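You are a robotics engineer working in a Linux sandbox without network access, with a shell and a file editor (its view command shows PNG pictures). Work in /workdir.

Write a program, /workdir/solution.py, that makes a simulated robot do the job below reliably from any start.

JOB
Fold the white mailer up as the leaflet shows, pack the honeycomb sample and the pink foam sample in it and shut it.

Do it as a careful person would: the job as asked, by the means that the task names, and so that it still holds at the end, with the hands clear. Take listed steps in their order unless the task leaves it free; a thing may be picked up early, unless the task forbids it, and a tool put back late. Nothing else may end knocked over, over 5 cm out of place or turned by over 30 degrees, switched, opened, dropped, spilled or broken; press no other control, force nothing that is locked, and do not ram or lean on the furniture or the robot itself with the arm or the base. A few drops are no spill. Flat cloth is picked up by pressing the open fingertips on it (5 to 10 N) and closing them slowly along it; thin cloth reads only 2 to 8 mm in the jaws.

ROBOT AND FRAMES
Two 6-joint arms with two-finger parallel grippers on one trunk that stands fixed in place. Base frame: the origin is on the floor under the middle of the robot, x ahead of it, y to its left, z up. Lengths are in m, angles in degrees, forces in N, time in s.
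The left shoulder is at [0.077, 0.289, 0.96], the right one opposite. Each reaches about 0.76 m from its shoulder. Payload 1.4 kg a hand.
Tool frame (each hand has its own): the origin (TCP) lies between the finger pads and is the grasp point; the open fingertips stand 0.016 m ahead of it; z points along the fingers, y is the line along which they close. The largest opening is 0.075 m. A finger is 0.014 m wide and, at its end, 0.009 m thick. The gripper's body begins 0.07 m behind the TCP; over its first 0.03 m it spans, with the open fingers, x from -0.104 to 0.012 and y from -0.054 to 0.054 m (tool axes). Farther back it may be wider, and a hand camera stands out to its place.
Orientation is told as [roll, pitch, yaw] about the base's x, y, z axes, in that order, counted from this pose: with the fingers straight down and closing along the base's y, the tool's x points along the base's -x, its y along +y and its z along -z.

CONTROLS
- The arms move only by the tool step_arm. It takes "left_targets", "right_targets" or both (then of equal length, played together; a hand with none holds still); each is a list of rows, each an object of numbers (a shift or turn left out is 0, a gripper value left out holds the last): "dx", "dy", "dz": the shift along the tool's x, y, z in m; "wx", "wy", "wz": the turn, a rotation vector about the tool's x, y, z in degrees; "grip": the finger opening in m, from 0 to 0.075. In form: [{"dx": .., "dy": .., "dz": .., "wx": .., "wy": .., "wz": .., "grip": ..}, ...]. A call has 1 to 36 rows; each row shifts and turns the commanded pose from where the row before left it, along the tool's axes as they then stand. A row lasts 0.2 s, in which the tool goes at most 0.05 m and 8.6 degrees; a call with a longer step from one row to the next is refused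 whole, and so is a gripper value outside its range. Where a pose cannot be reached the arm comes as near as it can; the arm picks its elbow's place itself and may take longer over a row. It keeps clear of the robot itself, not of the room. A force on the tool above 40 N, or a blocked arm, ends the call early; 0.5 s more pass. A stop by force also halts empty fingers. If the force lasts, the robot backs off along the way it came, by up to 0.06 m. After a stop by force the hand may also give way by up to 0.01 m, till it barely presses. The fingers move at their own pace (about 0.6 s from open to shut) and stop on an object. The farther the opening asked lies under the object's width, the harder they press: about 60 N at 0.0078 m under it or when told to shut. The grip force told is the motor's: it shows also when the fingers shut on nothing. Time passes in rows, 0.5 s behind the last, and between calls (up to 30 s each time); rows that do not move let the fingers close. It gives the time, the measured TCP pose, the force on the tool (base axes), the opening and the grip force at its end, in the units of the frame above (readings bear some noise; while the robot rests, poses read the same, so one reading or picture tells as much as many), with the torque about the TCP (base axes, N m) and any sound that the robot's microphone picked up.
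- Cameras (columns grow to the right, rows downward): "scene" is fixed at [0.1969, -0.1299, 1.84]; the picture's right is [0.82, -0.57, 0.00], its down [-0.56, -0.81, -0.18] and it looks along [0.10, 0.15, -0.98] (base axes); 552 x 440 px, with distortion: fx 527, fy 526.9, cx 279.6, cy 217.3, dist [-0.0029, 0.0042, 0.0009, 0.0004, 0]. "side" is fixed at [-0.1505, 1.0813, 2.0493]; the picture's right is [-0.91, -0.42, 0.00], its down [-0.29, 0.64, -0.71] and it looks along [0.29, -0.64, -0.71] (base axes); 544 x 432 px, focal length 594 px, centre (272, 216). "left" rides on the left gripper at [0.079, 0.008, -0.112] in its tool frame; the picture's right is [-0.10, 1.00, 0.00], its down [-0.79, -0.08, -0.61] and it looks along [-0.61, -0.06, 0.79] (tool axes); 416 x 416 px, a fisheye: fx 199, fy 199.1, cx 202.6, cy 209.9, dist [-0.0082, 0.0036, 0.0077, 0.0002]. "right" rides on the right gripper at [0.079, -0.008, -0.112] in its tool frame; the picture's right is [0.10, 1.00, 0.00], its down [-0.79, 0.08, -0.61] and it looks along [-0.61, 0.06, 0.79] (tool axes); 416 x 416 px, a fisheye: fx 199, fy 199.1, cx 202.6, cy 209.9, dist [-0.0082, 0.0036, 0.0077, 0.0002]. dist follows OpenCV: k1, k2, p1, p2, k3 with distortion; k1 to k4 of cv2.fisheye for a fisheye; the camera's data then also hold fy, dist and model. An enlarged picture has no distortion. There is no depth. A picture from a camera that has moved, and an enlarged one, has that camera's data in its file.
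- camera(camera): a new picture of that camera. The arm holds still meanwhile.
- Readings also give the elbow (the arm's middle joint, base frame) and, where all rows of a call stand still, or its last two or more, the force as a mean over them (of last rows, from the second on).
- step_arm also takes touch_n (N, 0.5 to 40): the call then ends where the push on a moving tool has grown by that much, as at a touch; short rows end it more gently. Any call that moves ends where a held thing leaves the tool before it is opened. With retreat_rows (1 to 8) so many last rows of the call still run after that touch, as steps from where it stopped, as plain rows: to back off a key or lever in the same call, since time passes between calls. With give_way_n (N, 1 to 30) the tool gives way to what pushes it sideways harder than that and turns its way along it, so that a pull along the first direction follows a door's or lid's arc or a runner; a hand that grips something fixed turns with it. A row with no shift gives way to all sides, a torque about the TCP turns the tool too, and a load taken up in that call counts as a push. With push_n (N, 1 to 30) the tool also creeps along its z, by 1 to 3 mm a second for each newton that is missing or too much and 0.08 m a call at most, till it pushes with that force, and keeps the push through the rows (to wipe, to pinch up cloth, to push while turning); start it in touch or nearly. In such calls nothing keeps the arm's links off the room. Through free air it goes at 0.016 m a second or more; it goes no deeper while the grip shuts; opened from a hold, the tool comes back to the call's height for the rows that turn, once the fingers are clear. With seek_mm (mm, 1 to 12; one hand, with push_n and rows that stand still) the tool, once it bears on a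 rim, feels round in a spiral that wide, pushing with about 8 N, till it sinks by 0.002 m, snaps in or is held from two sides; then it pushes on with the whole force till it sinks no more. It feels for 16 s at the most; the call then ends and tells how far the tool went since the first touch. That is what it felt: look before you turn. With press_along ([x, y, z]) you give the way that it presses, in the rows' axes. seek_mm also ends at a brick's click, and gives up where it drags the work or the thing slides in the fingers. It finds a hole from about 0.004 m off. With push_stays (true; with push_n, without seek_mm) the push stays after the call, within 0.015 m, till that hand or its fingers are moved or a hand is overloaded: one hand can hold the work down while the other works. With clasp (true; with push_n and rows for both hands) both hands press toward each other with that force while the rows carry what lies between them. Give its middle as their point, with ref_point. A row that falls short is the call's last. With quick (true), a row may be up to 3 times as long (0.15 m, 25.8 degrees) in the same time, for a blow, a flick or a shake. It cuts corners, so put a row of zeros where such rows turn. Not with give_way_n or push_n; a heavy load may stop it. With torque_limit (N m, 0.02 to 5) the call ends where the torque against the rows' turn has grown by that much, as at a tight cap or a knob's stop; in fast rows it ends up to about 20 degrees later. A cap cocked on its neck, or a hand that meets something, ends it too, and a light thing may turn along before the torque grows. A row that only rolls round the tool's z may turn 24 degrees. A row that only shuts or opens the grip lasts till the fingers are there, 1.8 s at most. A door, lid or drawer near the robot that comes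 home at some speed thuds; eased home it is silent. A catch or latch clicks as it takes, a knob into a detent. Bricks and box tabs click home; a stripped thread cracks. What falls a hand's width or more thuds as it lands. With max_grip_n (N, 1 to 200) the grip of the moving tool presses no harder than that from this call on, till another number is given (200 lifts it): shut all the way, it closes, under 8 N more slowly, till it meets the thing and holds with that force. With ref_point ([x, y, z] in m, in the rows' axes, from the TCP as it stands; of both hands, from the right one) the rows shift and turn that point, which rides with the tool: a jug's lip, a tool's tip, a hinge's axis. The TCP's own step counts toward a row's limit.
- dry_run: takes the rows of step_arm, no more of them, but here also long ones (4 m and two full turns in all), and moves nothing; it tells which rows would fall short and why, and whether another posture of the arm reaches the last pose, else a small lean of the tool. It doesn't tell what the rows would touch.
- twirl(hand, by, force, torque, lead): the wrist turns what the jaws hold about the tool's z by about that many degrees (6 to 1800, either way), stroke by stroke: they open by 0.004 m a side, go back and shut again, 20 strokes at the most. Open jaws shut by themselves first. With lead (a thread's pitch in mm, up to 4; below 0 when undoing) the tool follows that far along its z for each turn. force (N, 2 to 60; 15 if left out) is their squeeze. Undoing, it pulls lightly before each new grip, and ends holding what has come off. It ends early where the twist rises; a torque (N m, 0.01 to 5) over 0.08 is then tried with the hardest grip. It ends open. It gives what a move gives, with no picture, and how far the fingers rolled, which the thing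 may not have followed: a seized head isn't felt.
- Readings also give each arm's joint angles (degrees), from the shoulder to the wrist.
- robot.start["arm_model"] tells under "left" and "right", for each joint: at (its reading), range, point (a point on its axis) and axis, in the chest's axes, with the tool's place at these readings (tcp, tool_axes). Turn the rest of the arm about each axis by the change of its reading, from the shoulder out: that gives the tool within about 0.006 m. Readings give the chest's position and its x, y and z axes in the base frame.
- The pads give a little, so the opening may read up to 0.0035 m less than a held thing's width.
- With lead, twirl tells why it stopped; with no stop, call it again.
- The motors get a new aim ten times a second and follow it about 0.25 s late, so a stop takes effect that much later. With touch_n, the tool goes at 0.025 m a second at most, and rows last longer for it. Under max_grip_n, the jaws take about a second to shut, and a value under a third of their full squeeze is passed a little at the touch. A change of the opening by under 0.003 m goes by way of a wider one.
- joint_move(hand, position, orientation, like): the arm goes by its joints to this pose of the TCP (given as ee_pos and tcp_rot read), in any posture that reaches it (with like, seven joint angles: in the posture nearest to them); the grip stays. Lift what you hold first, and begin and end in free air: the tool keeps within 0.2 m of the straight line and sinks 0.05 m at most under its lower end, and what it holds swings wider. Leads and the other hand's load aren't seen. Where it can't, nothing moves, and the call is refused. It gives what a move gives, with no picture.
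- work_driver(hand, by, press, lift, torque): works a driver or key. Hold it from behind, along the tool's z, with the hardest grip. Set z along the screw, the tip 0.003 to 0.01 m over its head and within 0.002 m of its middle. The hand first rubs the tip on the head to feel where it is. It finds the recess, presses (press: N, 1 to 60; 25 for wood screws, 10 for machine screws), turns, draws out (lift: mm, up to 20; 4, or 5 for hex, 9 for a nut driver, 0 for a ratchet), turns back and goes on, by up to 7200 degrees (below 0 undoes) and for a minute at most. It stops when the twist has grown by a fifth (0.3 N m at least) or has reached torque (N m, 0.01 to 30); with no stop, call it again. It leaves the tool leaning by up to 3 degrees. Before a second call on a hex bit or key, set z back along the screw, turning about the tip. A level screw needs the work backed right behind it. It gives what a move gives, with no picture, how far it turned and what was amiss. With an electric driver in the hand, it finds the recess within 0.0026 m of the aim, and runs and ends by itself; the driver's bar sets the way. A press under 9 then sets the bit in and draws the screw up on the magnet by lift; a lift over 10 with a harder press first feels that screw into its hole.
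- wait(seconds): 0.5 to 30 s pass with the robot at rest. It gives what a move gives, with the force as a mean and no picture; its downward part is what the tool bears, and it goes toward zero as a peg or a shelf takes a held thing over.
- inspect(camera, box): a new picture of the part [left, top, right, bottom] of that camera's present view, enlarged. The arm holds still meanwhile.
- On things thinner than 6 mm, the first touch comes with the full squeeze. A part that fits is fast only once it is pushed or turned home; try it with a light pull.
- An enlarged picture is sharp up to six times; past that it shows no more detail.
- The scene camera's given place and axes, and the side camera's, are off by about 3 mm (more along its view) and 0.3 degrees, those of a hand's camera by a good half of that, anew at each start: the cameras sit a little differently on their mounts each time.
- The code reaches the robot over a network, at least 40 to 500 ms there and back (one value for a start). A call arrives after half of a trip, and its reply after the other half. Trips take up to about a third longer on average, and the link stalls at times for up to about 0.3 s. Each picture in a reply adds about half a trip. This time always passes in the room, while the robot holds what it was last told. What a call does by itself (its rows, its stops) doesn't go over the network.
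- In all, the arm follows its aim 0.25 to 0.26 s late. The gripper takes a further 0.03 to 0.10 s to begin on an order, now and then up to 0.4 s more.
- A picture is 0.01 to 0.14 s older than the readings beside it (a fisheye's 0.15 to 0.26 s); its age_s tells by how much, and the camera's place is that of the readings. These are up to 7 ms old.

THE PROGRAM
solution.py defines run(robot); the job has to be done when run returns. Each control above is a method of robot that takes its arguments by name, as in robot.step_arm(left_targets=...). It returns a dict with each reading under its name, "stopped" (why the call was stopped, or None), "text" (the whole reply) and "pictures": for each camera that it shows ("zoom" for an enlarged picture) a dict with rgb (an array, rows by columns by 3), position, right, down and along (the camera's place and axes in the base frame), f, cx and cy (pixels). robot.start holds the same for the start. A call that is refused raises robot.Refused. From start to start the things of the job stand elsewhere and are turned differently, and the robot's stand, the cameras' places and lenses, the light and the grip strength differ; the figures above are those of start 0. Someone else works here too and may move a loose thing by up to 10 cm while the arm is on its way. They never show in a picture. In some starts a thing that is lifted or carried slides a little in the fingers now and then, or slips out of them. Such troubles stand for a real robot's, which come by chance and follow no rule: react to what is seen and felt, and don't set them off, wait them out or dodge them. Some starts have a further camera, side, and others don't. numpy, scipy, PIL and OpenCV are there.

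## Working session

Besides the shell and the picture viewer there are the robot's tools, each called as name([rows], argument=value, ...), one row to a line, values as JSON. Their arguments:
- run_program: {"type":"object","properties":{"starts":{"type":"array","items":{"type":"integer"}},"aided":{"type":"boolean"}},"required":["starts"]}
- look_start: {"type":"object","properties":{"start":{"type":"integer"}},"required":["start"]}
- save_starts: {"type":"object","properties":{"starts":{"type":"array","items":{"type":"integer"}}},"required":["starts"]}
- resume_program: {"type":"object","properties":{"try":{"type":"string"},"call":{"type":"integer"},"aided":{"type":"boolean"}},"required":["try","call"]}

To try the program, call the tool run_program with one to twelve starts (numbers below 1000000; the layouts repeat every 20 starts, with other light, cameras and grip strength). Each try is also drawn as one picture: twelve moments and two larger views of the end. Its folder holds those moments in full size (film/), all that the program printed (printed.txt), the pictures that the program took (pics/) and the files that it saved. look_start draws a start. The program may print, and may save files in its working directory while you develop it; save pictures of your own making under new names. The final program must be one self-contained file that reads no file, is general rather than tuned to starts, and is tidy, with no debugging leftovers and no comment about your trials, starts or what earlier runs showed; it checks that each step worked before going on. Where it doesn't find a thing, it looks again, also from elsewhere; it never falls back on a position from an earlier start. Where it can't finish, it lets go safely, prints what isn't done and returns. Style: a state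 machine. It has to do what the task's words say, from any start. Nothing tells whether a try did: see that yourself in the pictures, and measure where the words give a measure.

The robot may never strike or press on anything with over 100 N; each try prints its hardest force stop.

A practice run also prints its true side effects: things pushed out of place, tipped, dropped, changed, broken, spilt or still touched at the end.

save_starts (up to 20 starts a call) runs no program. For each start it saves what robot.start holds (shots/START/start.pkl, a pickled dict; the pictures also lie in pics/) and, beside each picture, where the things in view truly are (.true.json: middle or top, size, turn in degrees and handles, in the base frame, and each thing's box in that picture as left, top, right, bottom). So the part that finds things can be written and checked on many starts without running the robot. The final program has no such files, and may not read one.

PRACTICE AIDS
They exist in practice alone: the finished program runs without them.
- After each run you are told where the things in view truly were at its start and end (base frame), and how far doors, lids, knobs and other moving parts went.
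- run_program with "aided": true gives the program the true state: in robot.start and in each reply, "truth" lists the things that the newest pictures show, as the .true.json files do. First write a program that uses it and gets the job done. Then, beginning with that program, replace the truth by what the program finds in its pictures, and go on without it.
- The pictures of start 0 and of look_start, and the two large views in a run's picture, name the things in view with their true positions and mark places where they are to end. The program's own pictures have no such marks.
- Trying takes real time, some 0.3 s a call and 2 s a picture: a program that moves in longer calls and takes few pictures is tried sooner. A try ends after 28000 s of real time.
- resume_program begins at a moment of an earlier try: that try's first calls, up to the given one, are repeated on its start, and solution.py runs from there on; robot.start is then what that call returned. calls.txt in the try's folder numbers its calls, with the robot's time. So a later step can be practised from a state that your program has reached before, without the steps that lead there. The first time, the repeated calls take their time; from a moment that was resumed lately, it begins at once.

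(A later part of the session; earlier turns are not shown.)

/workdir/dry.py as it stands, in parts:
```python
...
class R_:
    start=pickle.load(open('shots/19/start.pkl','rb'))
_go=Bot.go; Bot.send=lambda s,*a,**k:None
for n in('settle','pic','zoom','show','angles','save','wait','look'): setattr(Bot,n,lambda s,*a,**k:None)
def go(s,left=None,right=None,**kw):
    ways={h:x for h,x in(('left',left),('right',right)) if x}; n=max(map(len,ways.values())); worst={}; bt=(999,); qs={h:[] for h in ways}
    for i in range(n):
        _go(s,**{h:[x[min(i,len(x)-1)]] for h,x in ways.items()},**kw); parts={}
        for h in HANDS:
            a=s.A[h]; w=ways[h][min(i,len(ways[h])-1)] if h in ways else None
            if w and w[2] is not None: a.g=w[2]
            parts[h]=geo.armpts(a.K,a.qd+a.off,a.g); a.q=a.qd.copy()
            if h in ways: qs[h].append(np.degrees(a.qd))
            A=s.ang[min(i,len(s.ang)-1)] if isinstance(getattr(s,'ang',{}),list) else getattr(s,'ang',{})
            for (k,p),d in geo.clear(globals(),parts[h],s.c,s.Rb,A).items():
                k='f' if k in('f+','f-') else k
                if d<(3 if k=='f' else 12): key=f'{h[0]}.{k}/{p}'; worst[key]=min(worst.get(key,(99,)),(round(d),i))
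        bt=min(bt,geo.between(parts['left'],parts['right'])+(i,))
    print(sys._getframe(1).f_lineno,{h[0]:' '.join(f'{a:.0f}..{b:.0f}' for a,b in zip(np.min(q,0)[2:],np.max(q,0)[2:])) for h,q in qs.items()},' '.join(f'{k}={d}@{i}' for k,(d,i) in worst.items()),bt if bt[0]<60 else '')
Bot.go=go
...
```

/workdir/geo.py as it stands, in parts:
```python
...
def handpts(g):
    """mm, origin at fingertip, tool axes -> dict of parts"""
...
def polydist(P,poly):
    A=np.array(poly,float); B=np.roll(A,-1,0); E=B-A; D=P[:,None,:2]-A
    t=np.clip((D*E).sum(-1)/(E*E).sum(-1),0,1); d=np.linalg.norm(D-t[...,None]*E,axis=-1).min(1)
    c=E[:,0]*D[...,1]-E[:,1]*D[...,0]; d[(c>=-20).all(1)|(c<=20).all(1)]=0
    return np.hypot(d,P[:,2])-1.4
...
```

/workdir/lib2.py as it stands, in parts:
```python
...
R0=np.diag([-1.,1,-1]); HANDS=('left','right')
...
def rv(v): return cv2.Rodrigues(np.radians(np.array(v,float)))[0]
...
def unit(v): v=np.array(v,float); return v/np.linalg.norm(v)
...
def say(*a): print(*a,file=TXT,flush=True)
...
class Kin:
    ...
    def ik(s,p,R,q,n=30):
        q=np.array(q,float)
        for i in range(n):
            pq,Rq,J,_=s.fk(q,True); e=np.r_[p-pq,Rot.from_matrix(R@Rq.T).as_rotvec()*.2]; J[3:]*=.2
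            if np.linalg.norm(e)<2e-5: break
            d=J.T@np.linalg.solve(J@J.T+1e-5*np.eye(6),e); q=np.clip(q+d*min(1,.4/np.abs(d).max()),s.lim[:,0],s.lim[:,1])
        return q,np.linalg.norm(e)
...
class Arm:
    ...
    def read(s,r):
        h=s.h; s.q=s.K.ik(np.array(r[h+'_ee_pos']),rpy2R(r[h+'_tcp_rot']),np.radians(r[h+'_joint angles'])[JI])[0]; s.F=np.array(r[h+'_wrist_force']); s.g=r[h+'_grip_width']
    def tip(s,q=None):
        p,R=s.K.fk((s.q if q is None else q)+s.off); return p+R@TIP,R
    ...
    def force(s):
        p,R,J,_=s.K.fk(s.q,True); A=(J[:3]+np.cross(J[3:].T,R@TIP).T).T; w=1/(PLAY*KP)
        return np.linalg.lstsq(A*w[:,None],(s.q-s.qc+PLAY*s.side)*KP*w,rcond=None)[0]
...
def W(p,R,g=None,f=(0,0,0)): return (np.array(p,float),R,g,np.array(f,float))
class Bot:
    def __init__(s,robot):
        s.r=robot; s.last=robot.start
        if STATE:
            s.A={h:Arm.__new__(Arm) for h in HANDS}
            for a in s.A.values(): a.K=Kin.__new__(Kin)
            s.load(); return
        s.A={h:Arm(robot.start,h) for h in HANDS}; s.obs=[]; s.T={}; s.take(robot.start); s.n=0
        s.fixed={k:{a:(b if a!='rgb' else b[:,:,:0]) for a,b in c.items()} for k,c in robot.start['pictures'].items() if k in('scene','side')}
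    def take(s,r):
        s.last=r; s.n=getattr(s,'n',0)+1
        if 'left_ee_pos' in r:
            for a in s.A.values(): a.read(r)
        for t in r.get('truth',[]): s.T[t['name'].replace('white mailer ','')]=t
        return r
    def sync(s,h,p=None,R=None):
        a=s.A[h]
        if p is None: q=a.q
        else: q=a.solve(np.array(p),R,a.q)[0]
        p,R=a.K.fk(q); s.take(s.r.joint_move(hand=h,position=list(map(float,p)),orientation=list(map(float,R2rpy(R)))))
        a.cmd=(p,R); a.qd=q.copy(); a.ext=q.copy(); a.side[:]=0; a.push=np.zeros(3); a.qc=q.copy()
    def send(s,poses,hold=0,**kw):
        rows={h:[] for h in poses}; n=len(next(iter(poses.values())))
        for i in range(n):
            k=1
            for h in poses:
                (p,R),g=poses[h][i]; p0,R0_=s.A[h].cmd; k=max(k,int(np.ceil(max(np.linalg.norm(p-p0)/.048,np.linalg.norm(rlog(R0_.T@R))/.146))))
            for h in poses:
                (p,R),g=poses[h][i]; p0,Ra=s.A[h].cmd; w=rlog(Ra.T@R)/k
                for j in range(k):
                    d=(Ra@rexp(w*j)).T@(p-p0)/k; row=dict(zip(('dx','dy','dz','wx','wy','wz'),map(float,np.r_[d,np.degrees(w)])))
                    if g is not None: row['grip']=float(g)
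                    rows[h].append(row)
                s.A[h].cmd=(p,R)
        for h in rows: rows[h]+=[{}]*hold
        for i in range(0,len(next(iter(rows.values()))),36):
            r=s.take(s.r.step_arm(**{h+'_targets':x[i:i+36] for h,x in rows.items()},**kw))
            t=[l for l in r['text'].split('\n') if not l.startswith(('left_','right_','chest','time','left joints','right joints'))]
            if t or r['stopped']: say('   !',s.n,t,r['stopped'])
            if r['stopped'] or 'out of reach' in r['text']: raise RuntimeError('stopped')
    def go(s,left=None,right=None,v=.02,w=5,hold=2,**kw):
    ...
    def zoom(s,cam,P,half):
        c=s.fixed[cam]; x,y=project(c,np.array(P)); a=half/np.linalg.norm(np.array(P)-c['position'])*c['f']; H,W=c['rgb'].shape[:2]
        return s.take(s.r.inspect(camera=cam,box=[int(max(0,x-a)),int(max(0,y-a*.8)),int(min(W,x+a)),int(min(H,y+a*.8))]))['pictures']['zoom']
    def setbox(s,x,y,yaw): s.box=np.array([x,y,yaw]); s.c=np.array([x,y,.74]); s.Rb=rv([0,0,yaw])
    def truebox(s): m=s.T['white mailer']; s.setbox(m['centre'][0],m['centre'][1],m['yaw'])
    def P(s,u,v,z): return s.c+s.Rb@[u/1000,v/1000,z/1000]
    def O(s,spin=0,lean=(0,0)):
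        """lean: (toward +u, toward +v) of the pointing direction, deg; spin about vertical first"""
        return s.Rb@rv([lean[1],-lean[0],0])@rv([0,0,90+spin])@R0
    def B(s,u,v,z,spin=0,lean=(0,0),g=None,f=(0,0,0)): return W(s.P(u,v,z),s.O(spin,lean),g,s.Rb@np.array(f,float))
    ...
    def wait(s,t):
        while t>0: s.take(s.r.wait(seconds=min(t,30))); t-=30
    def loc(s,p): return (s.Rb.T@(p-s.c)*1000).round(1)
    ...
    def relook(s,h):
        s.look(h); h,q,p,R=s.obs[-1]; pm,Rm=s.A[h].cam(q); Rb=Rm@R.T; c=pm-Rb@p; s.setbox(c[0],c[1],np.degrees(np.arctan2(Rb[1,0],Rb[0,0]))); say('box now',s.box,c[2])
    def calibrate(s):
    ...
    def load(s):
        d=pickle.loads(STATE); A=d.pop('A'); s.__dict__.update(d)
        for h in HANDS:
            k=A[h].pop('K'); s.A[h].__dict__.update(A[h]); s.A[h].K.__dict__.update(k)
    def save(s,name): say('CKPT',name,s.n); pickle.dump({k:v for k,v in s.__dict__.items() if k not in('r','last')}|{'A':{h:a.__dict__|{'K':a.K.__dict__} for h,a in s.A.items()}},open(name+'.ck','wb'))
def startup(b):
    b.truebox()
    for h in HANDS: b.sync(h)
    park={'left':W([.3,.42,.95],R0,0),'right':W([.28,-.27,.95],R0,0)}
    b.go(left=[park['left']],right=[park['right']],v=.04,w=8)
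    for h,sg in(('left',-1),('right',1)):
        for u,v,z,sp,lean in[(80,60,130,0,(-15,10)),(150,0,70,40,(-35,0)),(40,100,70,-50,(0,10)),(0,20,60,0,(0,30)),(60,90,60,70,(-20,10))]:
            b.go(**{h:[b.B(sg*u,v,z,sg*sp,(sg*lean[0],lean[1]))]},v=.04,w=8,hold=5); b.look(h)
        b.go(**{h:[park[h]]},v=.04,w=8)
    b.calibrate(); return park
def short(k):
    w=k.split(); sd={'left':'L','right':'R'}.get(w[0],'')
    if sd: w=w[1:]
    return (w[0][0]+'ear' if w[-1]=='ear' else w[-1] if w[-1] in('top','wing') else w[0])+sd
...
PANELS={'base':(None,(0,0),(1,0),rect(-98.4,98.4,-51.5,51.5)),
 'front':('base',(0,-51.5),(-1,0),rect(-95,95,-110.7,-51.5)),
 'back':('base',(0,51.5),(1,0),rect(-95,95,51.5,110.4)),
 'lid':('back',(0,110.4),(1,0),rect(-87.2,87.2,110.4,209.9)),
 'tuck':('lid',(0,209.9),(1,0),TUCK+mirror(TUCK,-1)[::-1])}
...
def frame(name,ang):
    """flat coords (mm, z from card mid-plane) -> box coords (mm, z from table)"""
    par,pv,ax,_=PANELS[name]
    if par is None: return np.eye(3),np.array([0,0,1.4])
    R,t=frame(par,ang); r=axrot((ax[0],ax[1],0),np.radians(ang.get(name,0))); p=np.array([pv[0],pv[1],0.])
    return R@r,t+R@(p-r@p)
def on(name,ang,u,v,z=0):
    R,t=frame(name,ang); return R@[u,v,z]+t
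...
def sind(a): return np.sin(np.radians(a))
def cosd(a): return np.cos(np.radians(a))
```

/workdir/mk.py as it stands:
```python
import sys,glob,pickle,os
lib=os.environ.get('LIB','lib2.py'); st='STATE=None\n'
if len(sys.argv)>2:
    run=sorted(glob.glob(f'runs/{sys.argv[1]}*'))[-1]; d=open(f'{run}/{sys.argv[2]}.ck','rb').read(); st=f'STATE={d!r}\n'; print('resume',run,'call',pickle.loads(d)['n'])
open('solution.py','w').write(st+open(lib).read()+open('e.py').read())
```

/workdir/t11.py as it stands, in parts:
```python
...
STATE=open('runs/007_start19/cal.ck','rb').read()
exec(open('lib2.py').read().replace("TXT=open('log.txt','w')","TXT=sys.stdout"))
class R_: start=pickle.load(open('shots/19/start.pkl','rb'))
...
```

```bash
cd /workdir; python3 - <<'E'
s=open('lib2.py').read()
s=s.replace("""'chest','time','left joints','right joints'))]""","""'chest','time','left joints','right joints','stops so far'))]""")
s=s.replace("""            s.load(); return""","""            s.load(); s.take(robot.start); s.n-=1
            if 'stops so far' in robot.start['text']: say('REPLAY HAD STOPS')
            for h in HANDS: s.sync(h)
            return""")
s=s.replace("""    def truebox(s): m=s.T['white mailer']; s.setbox(m['centre'][0],m['centre'][1],m['yaw'])""",
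"""    def truth(s):
        T={short(t['name'].replace('white mailer ','')):t for t in s.last.get('truth',[])}; m=s.T['white mailer']; x0=np.r_[m['centre'][:2],m['yaw']]
        A=s.tang(); O=[((0,0),m['centre'][:2])]
        for k,p in(('front',(0,-51.5)),('back',(0,51.5)),('outerL',(-98.4,0)),('outerR',(98.4,0)),('topL',(-157.2,0)),('topR',(157.2,0)),('innerL',(-164,0)),('innerR',(164,0)),('lid',(0,110.4)),('tuck',(0,209.9))):
            if k in T: O.append((on(k,A,*p)[:2]/1000,T[k]['pivot'][:2]))
        return least_squares(lambda x:np.r_[np.concatenate([rv([0,0,x[2]])[:2,:2]@p+x[:2]-q for p,q in O]),(x[2]-x0[2])*.001],x0).x
    def tang(s): return {short(k):t['now'] for k,t in s.T.items() if 'now' in t}
    def truebox(s):
        x=s.truth()
        if hasattr(s,'gauge'): a,b=s.gauge; x=np.r_[b[:2]+rv([0,0,b[2]-a[2]])[:2,:2]@(x-a)[:2],x[2]+b[2]-a[2]]
        s.setbox(*x)
    def st(s,tag,*hands):
        old=s.box; s.truebox(); new=s.box; s.setbox(*old)
        say(s.n,tag,*[f'{h[0]}{s.loc(s.A[h].tip()[0])} F{(s.Rb.T@s.A[h].force()).round(1)}' for h in hands],' '.join(f'{k}={a:.0f}' for k,a in s.tang().items() if abs(a)>1.5),'| box',s.loc(np.r_[new[:2],.74])[:2],round(new[2]-old[2],1),s.T['white mailer']['tilt'] or '')""")
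s=s.replace("""    b.calibrate(); return park""","""    t=b.truth(); b.calibrate(); b.gauge=(t,b.box.copy()); return park""")
s+='''
def drag(b,goal):
    for it in range(3):
        b.truebox(); d=goal-b.box; say('drag',b.box)
        if np.linalg.norm(d[:2])<.01 and abs(d[2])<2.5: return
        x0=b.box.copy(); H=lambda s,z,f=(0,0,0):b.B(s*128,0,z,0,(-s*25,0),0,f)
        b.go(left=[H(-1,70),H(-1,15)],right=[H(1,70),H(1,15)],v=.04,w=8)
        b.go(left=[H(-1,6),H(-1,4,(0,0,-9))],right=[H(1,6),H(1,4,(0,0,-9))],v=.008); ways={'left':[],'right':[]}
        n=int(max(np.linalg.norm(d[:2])/.008,abs(d[2])/3))+1
        for k in range(n+1):
            for h,s in(('left',-1),('right',1)):
                b.setbox(*(x0+d*(k+1)/n)); p1=H(s,4)[0]; b.setbox(*(x0+d*k/n)); p,R,g,f=H(s,4); ways[h].append((p,R,g,unit(p1-p)*4.5+[0,0,-9]))
        b.go(**ways); b.st('dragged','left','right'); P={h:b.A[h].tip() for h in HANDS}
        b.go(**{h:[W(P[h][0],ways[h][-1][1],0,(0,0,-7)),W(P[h][0]+[0,0,.004],ways[h][-1][1]),W(P[h][0]+[0,0,.05],ways[h][-1][1])] for h in HANDS})
    b.truebox()
'''
open('lib3.py','w').write(s)
for f in('mk.py','dry.py'): t=open(f).read().replace('lib2.py','lib3.py'); open(f,'w').write(t)
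t=open('dry.py').read()
t=t.replace("'wait','look')","'wait','look','st','truebox','relook','sync')").replace("start=pickle.load(open('shots/19/start.pkl','rb'))","start=pickle.load(open('shots/19/start.pkl','rb'))")
t=t.replace("if d<(3 if k=='f' else 12):","if d<(-4 if k=='f' and p!='slab' else 10):")
t=t.replace("    print(sys._getframe(1).f_lineno,","    lim=any(np.abs(np.array(q)[:,3]).max()>82 or np.abs(np.array(q)[:,5]).max()>110 or np.abs(np.array(q)[:,4]-90).max()>82 or np.array(q)[:,2].min()<25 or np.array(q)[:,2].max()>170 for q in qs.values())\n    if worst or lim or bt[0]<45 or os.environ.get('ALL'): print(sys._getframe(1).f_lineno,")
open('dry.py','w').write(t)
E
cat > e.py <<'E'
def run(robot):
    b=Bot(robot); park=startup(b); b.save('cal'); drag(b,np.array([.375,.17,-90]))
    b.go(left=[b.B(-150,0,120,0,(20,0))],right=[b.B(150,0,120,0,(-20,0))],v=.04,w=8,hold=5); b.relook('left'); b.relook('right'); b.truebox(); say(b.box); b.save('base')
E
python3 mk.py; python3 -c "
import pickle;s=pickle.load(open('shots/19/start.pkl','rb'));print(s['arm_model']['left']['range']);print(s['text'][:300])"
```

```text
[[-148.0, 173.0], [-88.0, 118.0], [0.0, 0.0], [2.0, 175.0], [-88.0, 88.0], [2.0, 178.0], [-118.0, 118.0]]
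time: 0.0
left_ee_pos: [0.3068, 0.1308, 0.9969]
left_tcp_rot: [-0.6, 0.2, -0.3]
left_wrist_force: [0.4, 0.3, 0.2]
left_moment: [0.01, 0.01, 0.01]
left_grip_width: 0.075
left_gripper_force: 0.0
left_joint angles: [30.0, 14.3, 0.0, 84.7, 81.0, 89.4, 29.6]
left_elbow: [0.133, 0.2575, 1.2149]
right_ee_p
```

run_program(starts=[19], aided=true)

```text
start 19: the program ran to its end; ended at 71 s after 36 calls; force stops 0; side effects: none; picture: runs/020_start19/film.png
truly, at the start (base frame, m): white mailer middle [0.319, 0.122, 0.741], turned -91.0 degrees; honeycomb sample middle [0.42, -0.144, 0.749], turned 72.0 degrees; white mailer inside top [0.323, 0.122, 0.743], turned -91.0 degrees; pink foam sample middle [0.605, -0.082, 0.748], turned 38.0 degrees; white mailer front wall middle [0.238, 0.123, 0.741], turned to -0.0 degrees (shut 90.0, open 0.0); white mailer back wall middle [0.4, 0.121, 0.741], turned to -0.0 degrees (shut 90.0, open 0.0); white mailer left outer wall middle [0.32, 0.25, 0.741], turned to -0.0 degrees (shut 90.0, open 0.0); white mailer left front ear middle [0.241, 0.24, 0.741], turned to -0.0 degrees (shut 90.0, open 0.0); white mailer right outer wall middle [0.318, -0.006, 0.741], turned to -0.0 degrees (shut 90.0, open 0.0); white mailer left back ear middle [0.4, 0.238, 0.741], turned to 0.0 degrees (shut 90.0, open 0.0); white mailer right front ear middle [0.238, 0.005, 0.741], turned to -0.0 degrees (shut 90.0, open 0.0); white mailer left wall top middle [0.321, 0.283, 0.741], turned to -0.0 degrees (shut 90.0, open 0.0); white mailer right back ear middle [0.397, 0.004, 0.741], turned to 0.0 degrees (shut 90.0, open 0.0); white mailer right wall top middle [0.317, -0.039, 0.741], turned to -0.0 degrees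 (shut 90.0, open 0.0); white mailer lid middle [0.48, 0.12, 0.741], turned to -0.0 degrees (shut 90.0, open 0.0); white mailer left inner wall middle [0.321, 0.315, 0.741], turned to -0.0 degrees (shut 90.0, open 0.0)
truly, at the end (base frame, m): white mailer middle [0.381, 0.172, 0.742], turned -90.0 degrees; honeycomb sample middle [0.42, -0.144, 0.749], turned 72.0 degrees; white mailer inside top [0.385, 0.172, 0.743], turned -90.0 degrees; pink foam sample middle [0.605, -0.082, 0.748], turned 38.0 degrees; white mailer left wall top middle [0.379, 0.333, 0.742], turned to 0.7 degrees (shut 90.0, open 0.0); white mailer left outer wall middle [0.38, 0.3, 0.742], turned to -0.0 degrees (shut 90.0, open 0.0); white mailer right wall top middle [0.382, 0.011, 0.742], turned to 0.8 degrees (shut 90.0, open 0.0); white mailer left inner wall middle [0.379, 0.365, 0.742], turned to -0.0 degrees (shut 90.0, open 0.0); white mailer right outer wall middle [0.382, 0.044, 0.742], turned to -0.0 degrees (shut 90.0, open 0.0); white mailer right inner wall middle [0.382, -0.021, 0.742], turned to -0.0 degrees (shut 90.0, open 0.0); white mailer left back ear middle [0.459, 0.29, 0.742], turned to 0.0 degrees (shut 90.0, open 0.0); white mailer left front ear middle [0.3, 0.289, 0.742], turned to 0.0 degrees (shut 90.0, open 0.0); white mailer right back ear middle [0.461, 0.055, 0.742], turned to 0.1 degrees (shut 90.0, open 0.0); white mailer right front ear middle [0.302, 0.054, 0.742], turned to 0.1 degrees (shut 90.0, open 0.0); white mailer left lid wing middle [0.541, 0.282, 0.742], turned to 0.0 degrees (shut 90.0, open 0.0); white mailer right lid wing middle [0.542, 0.065, 0.742], turned to 0.0 degrees (shut 90.0, open 0.0)
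truly, parts that move: white mailer front wall turns from 90 (shut) to 0 (open) degrees: -0 at the start, -0 to 0.1 on the way, 0.1 at the end; white mailer back wall turns from 90 (shut) to 0 (open) degrees: -0 at the start, -0 to -0 on the way, 0 at the end; white mailer left outer wall turns from 90 (shut) to 0 (open) degrees: -0 at the start, -0.1 to -0 on the way, -0 at the end; white mailer left front ear turns from 90 (shut) to 0 (open) degrees: -0 at the start, -0 to -0 on the way, 0 at the end; white mailer right outer wall turns from 90 (shut) to 0 (open) degrees: -0 at the start, -0 to -0 on the way, -0 at the end; white mailer left back ear turns from 90 (shut) to 0 (open) degrees: 0 at the start, 0 to 0 on the way, 0 at the end; white mailer right front ear turns from 90 (shut) to 0 (open) degrees: -0 at the start, -0 to 0.1 on the way, 0.1 at the end; white mailer left wall top turns from 90 (shut) to 0 (open) degrees: -0 at the start, -0 to 0.7 on the way, 0.7 at the end
```

```bash
cd /workdir; cut -c1-300 runs/020*/log.txt
```

```text
look left 200 0.24 [3.4 6.2 0.7]
look left 180 0.26 [ 6.1  0.9 -1. ]
look left 156 0.23 [0.7 7.3 1. ]
look left 184 0.29 [3.2 7.8 0.3]
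look left 148 0.22 [4.9 1.4 0.4]
look right 200 0.19 [ 6.  -4.4  4.7]
look right 169 0.2 [ 2.2 -7.9  6.1]
look right 155 0.23 [11.4 -3.7 -1.8]
look right 182 0.25 [ 7.  -7.8 -1.7]
look right 159 0.24 [  2.2 -10.    4.7]
cal left [ 0.52 -0.33  0.7   0.45 -0.49 -1.79] [-2.1  0.8 -0.4]
cal right [-0.98  0.16  0.44  3.26  0.64  1.11] [ 1.6  1.7 -3.3]
box [  0.3111   0.1184 -91.5953] [-0.008  -0.0036 -0.9393] rms 0.86
CKPT cal 25
drag [  0.3111   0.1184 -91.5953]
28 dragged l[-134.8    1.     2.7] F[ 1.7 -3.5  8.9] r[135.5  -4.3   1.8] F[ 4.3 -3.9 10.1]  | box [10.4 -9.3] -0.9 
drag [  0.3657   0.1596 -90.9066]
32 dragged l[-130.5   -0.7    3. ] F[ 3.3 -2.7  8.6] r[133.   -1.1   2. ] F[ 3.5 -3.1  8.8]  | box [ 2.2 -1.5] -0.5 
drag [  0.3735   0.1678 -90.4892]
look left 227 0.18 [ 0.2 -0.9 -0.8]
box now [  0.3723   0.1695 -90.4542] 0.7398640059123616
look right 229 0.16 [-2.2  2.2 -0.4]
box now [  0.3739   0.1673 -90.4636] 0.7401456390974996
[  0.3736   0.1677 -90.4951]
CKPT base 36
```

```bash
cd /workdir; cat > e.py <<'E'
def run(robot):
    b=Bot(robot); B=b.B; X=b.X; b.relook('left'); st=lambda t:b.st(t,'left')
    H=lambda z,f=0:B(55,-5,z,0,(-50,0),0,(0,0,-f))
    b.go(right=[H(40),H(10)],v=.03); b.go(right=[H(7,16)],v=.008); b.st('hold','right')
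    def ear(v,th,pre,gap=0,dz=0,lean=0):
        r=48+gap; return B(-95-r*cosd(th)-3.5-th/30,v,r*sind(th)-th/12*(th>0),0,(lean,0),0,(pre*cosd(th),0,-pre*sind(th)*.5+dz))
    for v in(-76,76):
        b.ang={}; b.go(left=[B(-153,v,60,g=0)]); b.go(left=[B(-153,v,8),ear(v,0,0,6,-1.5)],v=.008); st('down')
        b.go(left=[ear(v,0,2.5,0,-1.5)],v=.003); st('slide'); b.go(left=[ear(v,0,1.5,0,-.5)]); st('pre')
        for th in(8,16,24,32,40,50,60): b.go(left=[ear(v,th-4,1.5),ear(v,th,1.5)]); st(th)
        b.go(left=[ear(v,60,0,30),B(-180,v,70)]); st('off')
    v=90; L=lambda u,z,f=(0,0,0):B(u,v,z,0,(55,0),0,f)
    if b.tang()['bearL']<15 and b.last['time']>0: return
    b.go(left=[L(-170,40),L(-155,12),L(-150,5)],v=.01); st('low')
    for u in(-135,-120,-105,-95,-85,-75): b.go(left=[L(u,5,(.5,0,0))],v=.005); st(u)
    def arc(th):
        A={'back':th}; p=on('back',A,np.interp(th,[90,140],[-75,-55]),51.5+np.interp(th,[0,90,140],[40,45,50]),-8); return B(*p,0,(np.interp(th,[100,140],[55,30]),0),0,frame('back',A)[0][:,2]*(5+.4*th)*.06)
    for th in range(20,141,15): T=(th-10 if th>20 else 17,th-5 if th>20 else 18,th); b.ang=[{'back':t} for t in T]; b.go(left=[arc(t) for t in T]); st(th)
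    b.zoom('side',b.P(0,0,30),.25); b.wait(30); st('held')
    T=range(130,69,-10); b.ang=[{'back':max(t,84)} for t in T]; b.go(left=[arc(t) for t in T]); b.ang={'back':84}; b.go(left=[B(-170,120,90,0,(40,0))]); st('rest')
E
python3 dry.py 020 base | grep -v '|' | cut -c1-220; python3 mk.py 020 base
```

```text
   ! ik short left 14.7 [-23.  79.  39.  88.  42. -35.]
14 {'l': '39..46 81..88 40..42 -35..-32'}  
18 {'l': '66..67 61..61 37..37 -18..-18'} l.body/wingL=0@2 r.body/bearR=7@2 
18 {'l': '68..69 62..62 37..37 -19..-18'} l.body/wingL=-1@1 r.body/bearR=2@1 r.body/wingR=10@2 
18 {'l': '70..73 61..61 37..37 -19..-19'} l.body/wingL=-1@0 r.body/bearR=0@1 r.body/wingR=-1@2 r.body/lid=5@2 
18 {'l': '74..77 60..61 37..37 -19..-19'} l.body/wingL=-1@0 r.body/lid=3@2 r.body/bearR=-1@0 r.body/wingR=-1@0 r.wrist/wingR=8@2 
18 {'l': '78..82 58..60 37..37 -20..-19'} l.body/wingL=0@0 r.body/lid=3@0 r.body/bearR=0@2 r.body/wingR=-1@0 r.wrist/wingR=6@0 
18 {'l': '84..90 51..57 37..43 -19..-14'} l.body/wingL=5@0 r.body/lid=3@0 r.body/bearR=-1@1 r.body/wingR=-1@0 
18 {'l': '93..98 44..48 46..51 -11..-7'} r.body/lid=3@0 r.body/bearR=-1@0 r.body/wingR=-1@0 r.cam/wingR=6@2 
18 {'l': '100..104 39..42 54..61 -5..-1'} r.body/lid=9@0 r.body/bearR=1@0 r.body/wingR=-1@0 r.cam/wingR=6@0 
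20 {'l': '74..100 42..61 37..54 -20..-5'} r.body/lid=3@2 r.body/bearR=0@5 r.body/wingR=-1@0 r.cam/wingR=6@0 l.body/wingL=-1@5 r.wrist/wingR=7@5 
   ! ik short left 12.9 [-18.  72.  32.  88.  53. -21.]
20 {'l': '32..32 88..88 53..53 -21..-21'} r.body/lid=4@0 r.body/bearR=0@0 r.body/wingR=-1@0 r.wrist/wingR=7@0 
resume runs/020_start19 call 36
```

```bash
cd /workdir; cat > opt.py <<'E'
import geo,pickle,sys,numpy as np,itertools
STATE=None
exec(open('lib3.py').read().replace("TXT=open('log.txt','w')","TXT=sys.stdout"))
st=pickle.load(open('shots/19/start.pkl','rb')); KK={h:Kin(st,h) for h in HANDS}
def O(spin,lu,lv):
    """box frame. lean lu toward +u, lv toward +v (rotation vector), spin about vertical first (0 = default)"""
    return rv([lv,-lu,0])@rv([0,0,90+spin])@R0
HP={}
def hp(g):
    if g not in HP:
        d=geo.handpts(g); HP[g]={'tip':np.vstack([d['f+'],d['f-']])[lambda_(d)],'f':np.vstack([d['f+'],d['f-']])[~lambda_(d)][::2],'body':d['body'][::2],'cam':d['cam']}
    return HP[g]
def lambda_(d): return np.vstack([d['f+'],d['f-']])[:,2]>-18
def clr(p,R,g,ang,skip=(),xmin=.32,fm=6):
    best=(99,''); F={n:frame(n,ang) for n in PANELS}
    for k,P in hp(g).items():
        Q=P@R.T+p; m=0 if k in('body','cam') else fm
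        if k!='tip': best=min(best,(Q[:,2].min()+m,k+'/table'))
        best=min(best,(np.maximum(Q[:,1]+xmin*1000-169,Q[:,2]-105).min()+8,k+'/slab'))
        for n,(Rn,t) in F.items():
            if k in('tip','f') and n in skip: continue
            L=(Q-t)@Rn; s=np.abs(L[:,2])<25
            if s.any(): best=min(best,(geo.polydist(L[s],PANELS[n][3]).min()+m,k+'/'+n))
    return best
def ikm(h,box,p,R):
    """joint margin (deg) and q"""
    c=np.array([box[0],box[1],.74]); Rb=rv([0,0,box[2] if len(box)>2 else -90]); K=KK[h]; R=Rb@R; P=c+Rb@np.array(p)/1000-R@TIP; best=None
    for a in(0,80,-80):
        q,e=K.ik(P,R,np.radians([(0 if h=='left' else 40),35,95,45,90,a]),40)
        if e<1e-4: d=np.degrees(q); return min(np.degrees(np.minimum(q-K.lim[:,0],K.lim[:,1]-q))[3:].min(),d[2]-25,172-d[2]),d.round()
    return -1,None
def search(h,poses,g,boxes,spins,lus,lvs,skip=(),top=6,jm=4,fm=6):
    """poses: list of (tip, angles)"""
    out=[]; xm=min(b[0] for b in boxes)
    for sp,lu,lv in itertools.product(spins,lus,lvs):
        R=O(sp,lu,lv); c=(99,'')
        for p,a in poses:
            c=min(c,clr(np.array(p,float),R,g,a,skip,xm,fm))
            if c[0]<1: break
        out.append((c,sp,lu,lv))
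    out.sort(reverse=True); n=0
    for c,sp,lu,lv in out:
        m=min(ikm(h,b,p,O(sp,lu,lv))[0] for b in boxes for p in(poses[0][0],poses[-1][0]))
        if m>=jm:
            print('  ',(sp,lu,lv),'clear %.0f'%c[0],c[1],'joint margin %.0f'%m); n+=1
            if n>=top: break
        if c[0]<1: break
    if not n: print('   none')
E
cat > t12.py <<'E'
exec(open('opt.py').read())
BX=[(.32,.12),(.32,.25),(.385,.12),(.385,.25)]
for h,s in(('right',1),('left',-1)):
    print('holder',h)
    search(h,[((s*58,-8,7),{'back':t}) for t in(140,125,110,90,70,50,30)],0,BX,range(-90,91,30),[-s*a for a in(30,40,50,60)],(-15,0,15,30,45),skip=('base',))
    for th in(10,30,60,90,120,140):
        print('pusher',h,th); A={'back':th,'bear'+'LR'[s>0]:30 if th<40 else 0}
        p=on('back',A,s*82,51.5+42,-8); p[2]=max(p[2],5)
        search(h,[(p,A)],0,BX,range(-90,91,30),[-s*a for a in(20,40,50,60,70,80)],(-30,-15,0,15,30),skip=('back','bearL','bearR'),top=3)
E
time python3 t12.py
```

```text
holder right
   (-30, -50, 15) clear 1 body/wingR joint margin 27
pusher right 10
   (0, -20, 30) clear 14 tip/lid joint margin 29
   (0, -40, 30) clear 14 f/table joint margin 50
   (0, -40, 15) clear 13 tip/lid joint margin 33
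pusher right 30
   (0, -50, 30) clear 12 tip/lid joint margin 42
   (0, -40, 30) clear 12 tip/lid joint margin 50
   (0, -20, 30) clear 11 tip/lid joint margin 30
pusher right 60
   (-30, -60, 30) clear 9 f/wingR joint margin 23
   (0, -70, 30) clear 8 tip/wingR joint margin 11
   (-60, -50, 30) clear 8 tip/lid joint margin 5
pusher right 90
   (30, -70, -15) clear 11 tip/lid joint margin 19
   (30, -80, -15) clear 11 body/table joint margin 11
   (0, -80, 0) clear 10 tip/lid joint margin 21
pusher right 120
   (0, -60, -15) clear 14 tip/lid joint margin 27
   (0, -50, -15) clear 14 tip/lid joint margin 10
   (-30, -50, -15) clear 14 tip/lid joint margin 23
pusher right 140
   (0, -60, -15) clear 16 tip/lid joint margin 28
   (0, -50, -15) clear 16 tip/lid joint margin 20
   (0, -70, 0) clear 16 tip/lid joint margin 28
holder left
   (30, 50, 15) clear 1 body/wingL joint margin 29
pusher left 10
   (0, 20, 30) clear 14 tip/lid joint margin 35
   (0, 40, 30) clear 14 f/table joint margin 36
   (0, 20, 15) clear 13 tip/lid joint margin 52
pusher left 30
   (0, 50, 30) clear 12 tip/lid joint margin 30
   (0, 40, 30) clear 12 tip/lid joint margin 35
   (0, 20, 30) clear 11 tip/lid joint margin 35
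pusher left 60
   (30, 60, 30) clear 9 f/wingL joint margin 21
   (0, 70, 30) clear 8 tip/wingL joint margin 13
   (60, 50, 30) clear 8 tip/lid joint margin 30
pusher left 90
   (0, 20, -15) clear 9 tip/lid joint margin 6
   (0, 70, 30) clear 8 f/wingL joint margin 14
   (30, 70, 30) clear 8 tip/lid joint margin 14
pusher left 120
   (0, 20, -15) clear 15 tip/lid joint margin 13
   (30, 50, 0) clear 13 f/wingL joint margin 16
   (0, 50, 0) clear 13 tip/lid joint margin 16
pusher left 140
   (0, 40, -15) clear 16 tip/lid joint margin 5
   (0, 20, -15) clear 16 tip/lid joint margin 17
   (0, 20, 0) clear 15 tip/lid joint margin 39
real	1m8.681s
user	1m8.308s
sys	0m0.195s
```

```bash
cd /workdir; cat > t12.py <<'E'
exec(open('opt.py').read())
BX=[(.318,.12),(.318,.25),(.385,.12),(.385,.25)]
for h,s in(('right',1),('left',-1)):
  for u,v in((30,-28),(75,-28)):
    print('holder',h,u,v)
    search(h,[((s*u,v,7),{'back':t,'lid':-12*(t>130)}) for t in(140,120)],0,BX,range(-105,106,15),[-s*a for a in(0,15,30,45)],(15,25,35,45),skip=('base',),top=4)
E
time python3 t12.py
```

```text
holder right 30 -28
   none
holder right 75 -28
   (30, -45, 25) clear 2 cam/slab joint margin 29
   (45, -45, 25) clear 2 body/tuck joint margin 29
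   (90, -45, 35) clear 1 body/wingR joint margin 26
   (-45, -15, 15) clear 1 body/lid joint margin 12
holder left 30 -28
   none
holder left 75 -28
   (-30, 45, 25) clear 2 cam/slab joint margin 9
   (75, 30, 25) clear 2 body/wingL joint margin 6
   (-45, 45, 25) clear 2 body/tuck joint margin 6
   (45, 15, 15) clear 1 body/lid joint margin 18
real	0m24.009s
user	0m23.475s
sys	0m0.321s
```

```bash
cd /workdir; cat > t12.py <<'E'
exec(open('opt.py').read())
BX=[(.318,.12),(.318,.25),(.385,.12),(.385,.25)]
for h,s in(('right',1),):
  for u,v in((30,-28),(60,-28)):
    print('holder',h,u,v)
    search(h,[((s*u,v,7),{'back':t,'lid':-8*(t>120)}) for t in(125,110,90)],0,BX,range(-105,106,15),[-s*a for a in(0,15,30,45)],(5,15,25,35),skip=('base',),top=6)
E
time python3 t12.py
```

```text
holder right 30 -28
   (90, -15, 35) clear 16 tip/front joint margin 20
   (90, -30, 35) clear 13 body/slab joint margin 48
   (105, -30, 25) clear 11 body/slab joint margin 48
   (105, -45, 25) clear 11 body/slab joint margin 37
   (105, -15, 25) clear 8 body/lid joint margin 11
   (90, -15, 25) clear 4 body/tuck joint margin 5
holder right 60 -28
   (90, -15, 35) clear 16 tip/front joint margin 39
   (90, -30, 35) clear 13 body/slab joint margin 40
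   (105, -30, 25) clear 11 body/slab joint margin 43
   (105, -45, 25) clear 11 body/slab joint margin 30
   (105, -15, 25) clear 8 body/wingR joint margin 33
   (90, -15, 25) clear 4 body/tuck joint margin 30
real	0m30.677s
user	0m30.496s
sys	0m0.204s
```

```bash
cd /workdir; cat > e.py <<'E'
def run(robot):
    b=Bot(robot); B=b.B; X=b.X; b.relook('left'); st=lambda t:b.st(t,'left')
    H=lambda z,f=0:B(20,-28,z,90,(-25,33),0,(0,0,-f))
    b.go(right=[H(60),H(10)],v=.03,w=8); b.go(right=[H(6,16)],v=.008); b.st('hold','right')
    def ear(v,th,pre,gap=0,dz=0,lean=0):
        r=48+gap; return B(-95-r*cosd(th)-3.5-th/30,v,r*sind(th)-th/12*(th>0),0,(lean,0),0,(pre*cosd(th),0,-pre*sind(th)*.5+dz))
    for v in(76,):
        b.ang={}; b.go(left=[B(-153,v,60,g=0)]); b.go(left=[B(-153,v,8),ear(v,0,0,6,-1.5)],v=.008); st('down')
        b.go(left=[ear(v,0,2.5,0,-1.5)],v=.003); st('slide'); b.go(left=[ear(v,0,1.5,0,-.5)]); st('pre')
        for th in(8,16,24,32,40,50,60): b.go(left=[ear(v,th-4,1.5),ear(v,th,1.5)]); st(th)
        b.go(left=[ear(v,60,0,30),B(-180,v,70)]); st('off')
    v=90; L=lambda u,z,f=(0,0,0):B(u,v,z,0,(55,15),0,f)
    if b.tang()['bearL']<15 and b.last['time']>0: return
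    b.go(left=[L(-170,40),L(-155,12),L(-150,5)],v=.01); st('low')
    for u in(-135,-120,-105,-95,-82): b.go(left=[L(u,5,(.5,0,0))],v=.005); st(u)
    def arc(th):
        I=lambda *y:np.interp(th,[10,30,60,90,120,140],y)
        A={'back':th}; p=on('back',A,I(-82,-82,-82,-80,-70,-55),51.5+I(40,42,44,46,48,50),-7); return B(*p,I(0,0,10,15,0,0),(I(55,65,70,70,50,25),I(15,20,28,25,0,0)),0,frame('back',A)[0][:,2]*(5+.4*th)*.06)
    for th in range(20,126,15): T=(th-10 if th>20 else 17,th-5 if th>20 else 18,th); b.ang=[{'back':t} for t in T]; b.go(left=[arc(t) for t in T]); st(th)
    b.ang=[{'back':t} for t in(130,135,140)]; b.go(left=[arc(t) for t in(130,135,140)],right=[H(7),B(40,-50,20,90,(-35,33)),B(120,-60,40,90,(-45,25))]); st(140)
    b.zoom('side',b.P(0,0,30),.25); b.wait(30); st('held')
    b.ang=[{'back':t} for t in(130,120,110,100,90,84)]; b.go(left=[B(*on('back',{'back':t},-55,100,-7),0,(25,-15)) for t in(130,120,110,100,90,70)]); b.ang={'back':84}; b.go(left=[B(-100,150,90,0,(20,0))]); st('rest')
E
python3 dry.py 020 base | grep -v '|' | cut -c1-220; python3 mk.py 020 base
```

```text
19 {'l': '91..91 29..29 28..30 -13..-13'} l.body/table=6@2 
19 {'l': '92..94 26..28 21..25 -15..-13'} l.body/table=5@0 
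19 {'l': '95..99 18..23 18..20 -11..-6'} l.body/table=8@0 l.body/innerL=7@2 
19 {'l': '101..103 11..15 15..17 -3..-0'} l.body/innerL=8@0 
19 {'l': '102..104 21..29 16..21 -8..-3'} l.body/wingL=5@2 
19 {'l': '97..101 34..43 25..34 -13..-10'} l.body/wingL=-1@1 
19 {'l': '92..96 46..51 38..47 -16..-11'} r.body/lid=5@2 r.body/tuck=3@2 
20 {'l': '100..104 38..43 53..65 -6..1', 'r': '95..140 -42..-7 86..108 -33..-31'} r.body/lid=-1@0 r.body/tuck=-1@0 r.body/wingR=2@1 r.wrist/tuck=2@0 
22 {'l': '56..80 63..75 66..66 -2..-2'} l.cam/tuck=10@2 
resume runs/020_start19 call 36
```

resume_program(try="020_start19", call=36, aided=true)

```text
start 19: the program ran to its end; ended at 162 s after 36 calls; force stops 0; side effects: none; picture: runs/021_start19/film.png
truly, at the start (base frame, m): white mailer middle [0.319, 0.122, 0.741], turned -91.0 degrees; honeycomb sample middle [0.42, -0.144, 0.749], turned 72.0 degrees; white mailer inside top [0.323, 0.122, 0.743], turned -91.0 degrees; pink foam sample middle [0.605, -0.082, 0.748], turned 38.0 degrees; white mailer front wall middle [0.238, 0.123, 0.741], turned to -0.0 degrees (shut 90.0, open 0.0); white mailer back wall middle [0.4, 0.121, 0.741], turned to -0.0 degrees (shut 90.0, open 0.0); white mailer left outer wall middle [0.32, 0.25, 0.741], turned to -0.0 degrees (shut 90.0, open 0.0); white mailer left front ear middle [0.241, 0.24, 0.741], turned to -0.0 degrees (shut 90.0, open 0.0); white mailer right outer wall middle [0.318, -0.006, 0.741], turned to -0.0 degrees (shut 90.0, open 0.0); white mailer left back ear middle [0.4, 0.238, 0.741], turned to 0.0 degrees (shut 90.0, open 0.0); white mailer right front ear middle [0.238, 0.005, 0.741], turned to -0.0 degrees (shut 90.0, open 0.0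); white mailer left wall top middle [0.321, 0.283, 0.741], turned to -0.0 degrees (shut 90.0, open 0.0); white mailer right back ear middle [0.397, 0.004, 0.741], turned to 0.0 degrees (shut 90.0, open 0.0); white mailer right wall top middle [0.317, -0.039, 0.741], turned to -0.0 degrees (shut 90.0, open 0.0); white mailer lid middle [0.48, 0.12, 0.741], turned to -0.0 degrees (shut 90.0, open 0.0); white mailer left inner wall middle [0.321, 0.315, 0.741], turned to -0.0 degrees (shut 90.0, open 0.0)
truly, at the end (base frame, m): white mailer middle [0.379, 0.162, 0.742], turned -93.0 degrees; honeycomb sample middle [0.42, -0.144, 0.749], turned 72.0 degrees; white mailer inside top [0.383, 0.162, 0.743], turned -93.0 degrees; pink foam sample middle [0.605, -0.082, 0.748], turned 38.0 degrees; white mailer right front ear middle [0.293, 0.049, 0.742], turned to 0.1 degrees (shut 90.0, open 0.0); white mailer right outer wall middle [0.372, 0.034, 0.742], turned to 0.0 degrees (shut 90.0, open 0.0); white mailer right wall top middle [0.371, 0.001, 0.742], turned to 0.6 degrees (shut 90.0, open 0.0); white mailer right inner wall middle [0.369, -0.031, 0.742], turned to -0.0 degrees (shut 90.0, open 0.0); white mailer left lid wing middle [0.546, 0.261, 0.742], turned to 0.0 degrees (shut 90.0, open 0.0); white mailer left back ear middle [0.465, 0.266, 0.76], turned to 52.5 degrees (shut 90.0, open 0.0); white mailer front wall middle [0.299, 0.166, 0.742], turned to 0.2 degrees (shut 90.0, open 0.0); white mailer right back ear middle [0.452, 0.04, 0.742], turned to 0.1 degrees (shut 90.0, open 0.0); white mailer lid middle [0.54, 0.153, 0.742], turned to -0.4 degrees (shut 90.0, open 0.0); white mailer back wall middle [0.46, 0.157, 0.742], turned to 0.3 degrees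 (shut 90.0, open 0.0); white mailer left outer wall middle [0.386, 0.29, 0.742], turned to 0.0 degrees (shut 90.0, open 0.0); white mailer left wall top middle [0.388, 0.322, 0.742], turned to 0.6 degrees (shut 90.0, open 0.0)
truly, parts that move: white mailer front wall turns from 90 (shut) to 0 (open) degrees: -0 at the start, -0 to 0.3 on the way, 0.2 at the end; white mailer back wall turns from 90 (shut) to 0 (open) degrees: -0 at the start, -0 to 8.3 on the way, 0.3 at the end; white mailer left outer wall turns from 90 (shut) to 0 (open) degrees: -0 at the start, -0.1 to 0.2 on the way, 0 at the end; white mailer left front ear turns from 90 (shut) to 0 (open) degrees: -0 at the start, -0 to -0 on the way, 0 at the end; white mailer right outer wall turns from 90 (shut) to 0 (open) degrees: -0 at the start, -0 to 0.1 on the way, 0 at the end; white mailer left back ear turns from 90 (shut) to 0 (open) degrees: 0 at the start, 0 to 101.9 on the way, 52.5 at the end; white mailer right front ear turns from 90 (shut) to 0 (open) degrees: -0 at the start, -0 to 0.1 on the way, 0.1 at the end; white mailer left wall top turns from 90 (shut) to 0 (open) degrees: -0 at the start, -0 to 0.7 on the way, 0.6 at the end
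```

```bash
cd /workdir; cut -c1-200 runs/021*/log.txt
```

```text
look left 226 0.2 [-2.  -1.2 -0.4]
box now [  0.3735   0.1691 -90.796 ] 0.7396429798894905
41 hold r[ 23.6 -35.2   1.5] F[ 0.6 -1.5 17.1]  | box [-0.2  2.1] 0.0 
43 down l[-152.4   72.1   -0.7] F[ 0.  -0.2  0. ]  | box [-0.1  2.1] 0.0 
44 slide l[-150.2   72.4    0. ] F[-3.1 -0.3  0.6]  | box [-0.1  2.1] 0.0 
45 pre l[-149.4   72.7    0.5] F[-2.  -0.3  0. ]  | box [-0.1  2.1] 0.0 
46 8 l[-149.4   72.1    5. ] F[-2.  -0.5  0.5] bearL=5 | box [-0.1  2.1] 0.0 
47 16 l[-149.3   71.9    6. ] F[-2.2 -0.4 -1.3] bearL=6 | box [-0.1  2.3] -0.1 
48 24 l[-148.4   72.3   11.8] F[-2.3 -0.4 -0.9] bearL=13 | box [-0.1  2.3] -0.1 
49 32 l[-147.1   72.    16. ] F[-2.5 -0.4 -1.9] bearL=18 | box [-0.1  2.3] -0.1 
50 40 l[-145.    72.2   21.8] F[-2.7 -0.5 -0.9] bearL=25 | box [-0.1  2.3] -0.1 
51 50 l[-141.4   72.6   28.2] F[-2.9 -0.4 -0.7] bearL=34 | box [0.2 2.3] -0.1 
52 60 l[-136.2   72.7   34.3] F[-2.9 -0.4 -0.1] bearL=44 | box [0.2 2.3] -0.1 
53 off l[-184.1   72.5   66.4] F[-0.9 -0.4 -1.3] bearL=18 | box [0.2 2.3] -0.1 
54 low l[-151.4   89.3    7.4] F[-0.7 -0.4  0.7] bearL=18 | box [0.2 2.3] -0.1 
55 -135 l[-139.1   90.3    8.2] F[-2.4 -0.4  1.7] bearL=22 | box [0.2 2.3] -0.1 
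56 -120 l[-128.1   92.2    7.9] F[-3.9 -0.8  2.7] bearL=30 | box [0.2 2.3] -0.1 
57 -105 l[-116.3   93.3    8.2] F[-5.2 -0.7  3.4] bearL=40 | box [0.4 2.2] -0.1 
58 -95 l[-109.9   98.6    9.9] F[-6.   0.2  3.9] bearL=42 | box [2.9 3.9] -1.7 
59 -82 l[-102.2  104.4   11.1] F[-7.7  0.1  5. ] bearL=44 | box [6.5 5.2] -3.6 
60 20 l[-102.2  104.7   10.5] F[-6.1  0.1  1.3] back=3 bearL=41 | box [7.  5.4] -3.8 
61 35 l[-101.9  103.2   15. ] F[-5.5  2.9 -0.6] back=8 bearL=39 | box [7.2 5.6] -3.9 
62 50 l[-92.2  88.4  25. ] F[-3.4  2.4 -1.2] back=3 bearL=82 | box [7.3 5.5] -3.9 
63 65 l[-83.   71.3  31.4] F[-1.2  0.8 -1.5] bearL=102 | box [7.3 5.6] -3.8 
64 80 l[-78.   55.2  38.2] F[-0.7 -0.9 -0.6] bearL=82 | box [7.3 5.6] -3.8 
65 95 l[-75.8  46.1  43.3] F[0.1 0.8 0. ] bearL=78 | box [7.3 5.6] -3.8 
66 110 l[-70.4  26.2  41.5] F[ 0.8  0.2 -0.4] bearL=53 | box [7.3 5.6] -3.8 
67 125 l[-66.8  10.6  36.4] F[ 0.4  0.1 -0.5] bearL=53 | box [7.3 5.6] -3.8 
68 140 l[-58.1  -5.6  28.5] F[ 0.3 -0.  -0.9] bearL=52 | box [11.6 -1.3] -3.3 
70 held l[-57.4  -5.7  29.6] F[ 0.6 -0.1 -1.6] bearL=52 | box [11.6 -1.3] -3.3 
72 rest l[-98.9 148.2  88.8] F[ 0.4 -0.1 -0.8] bearL=52 | box [11.6 -1.2] -3.3 
```

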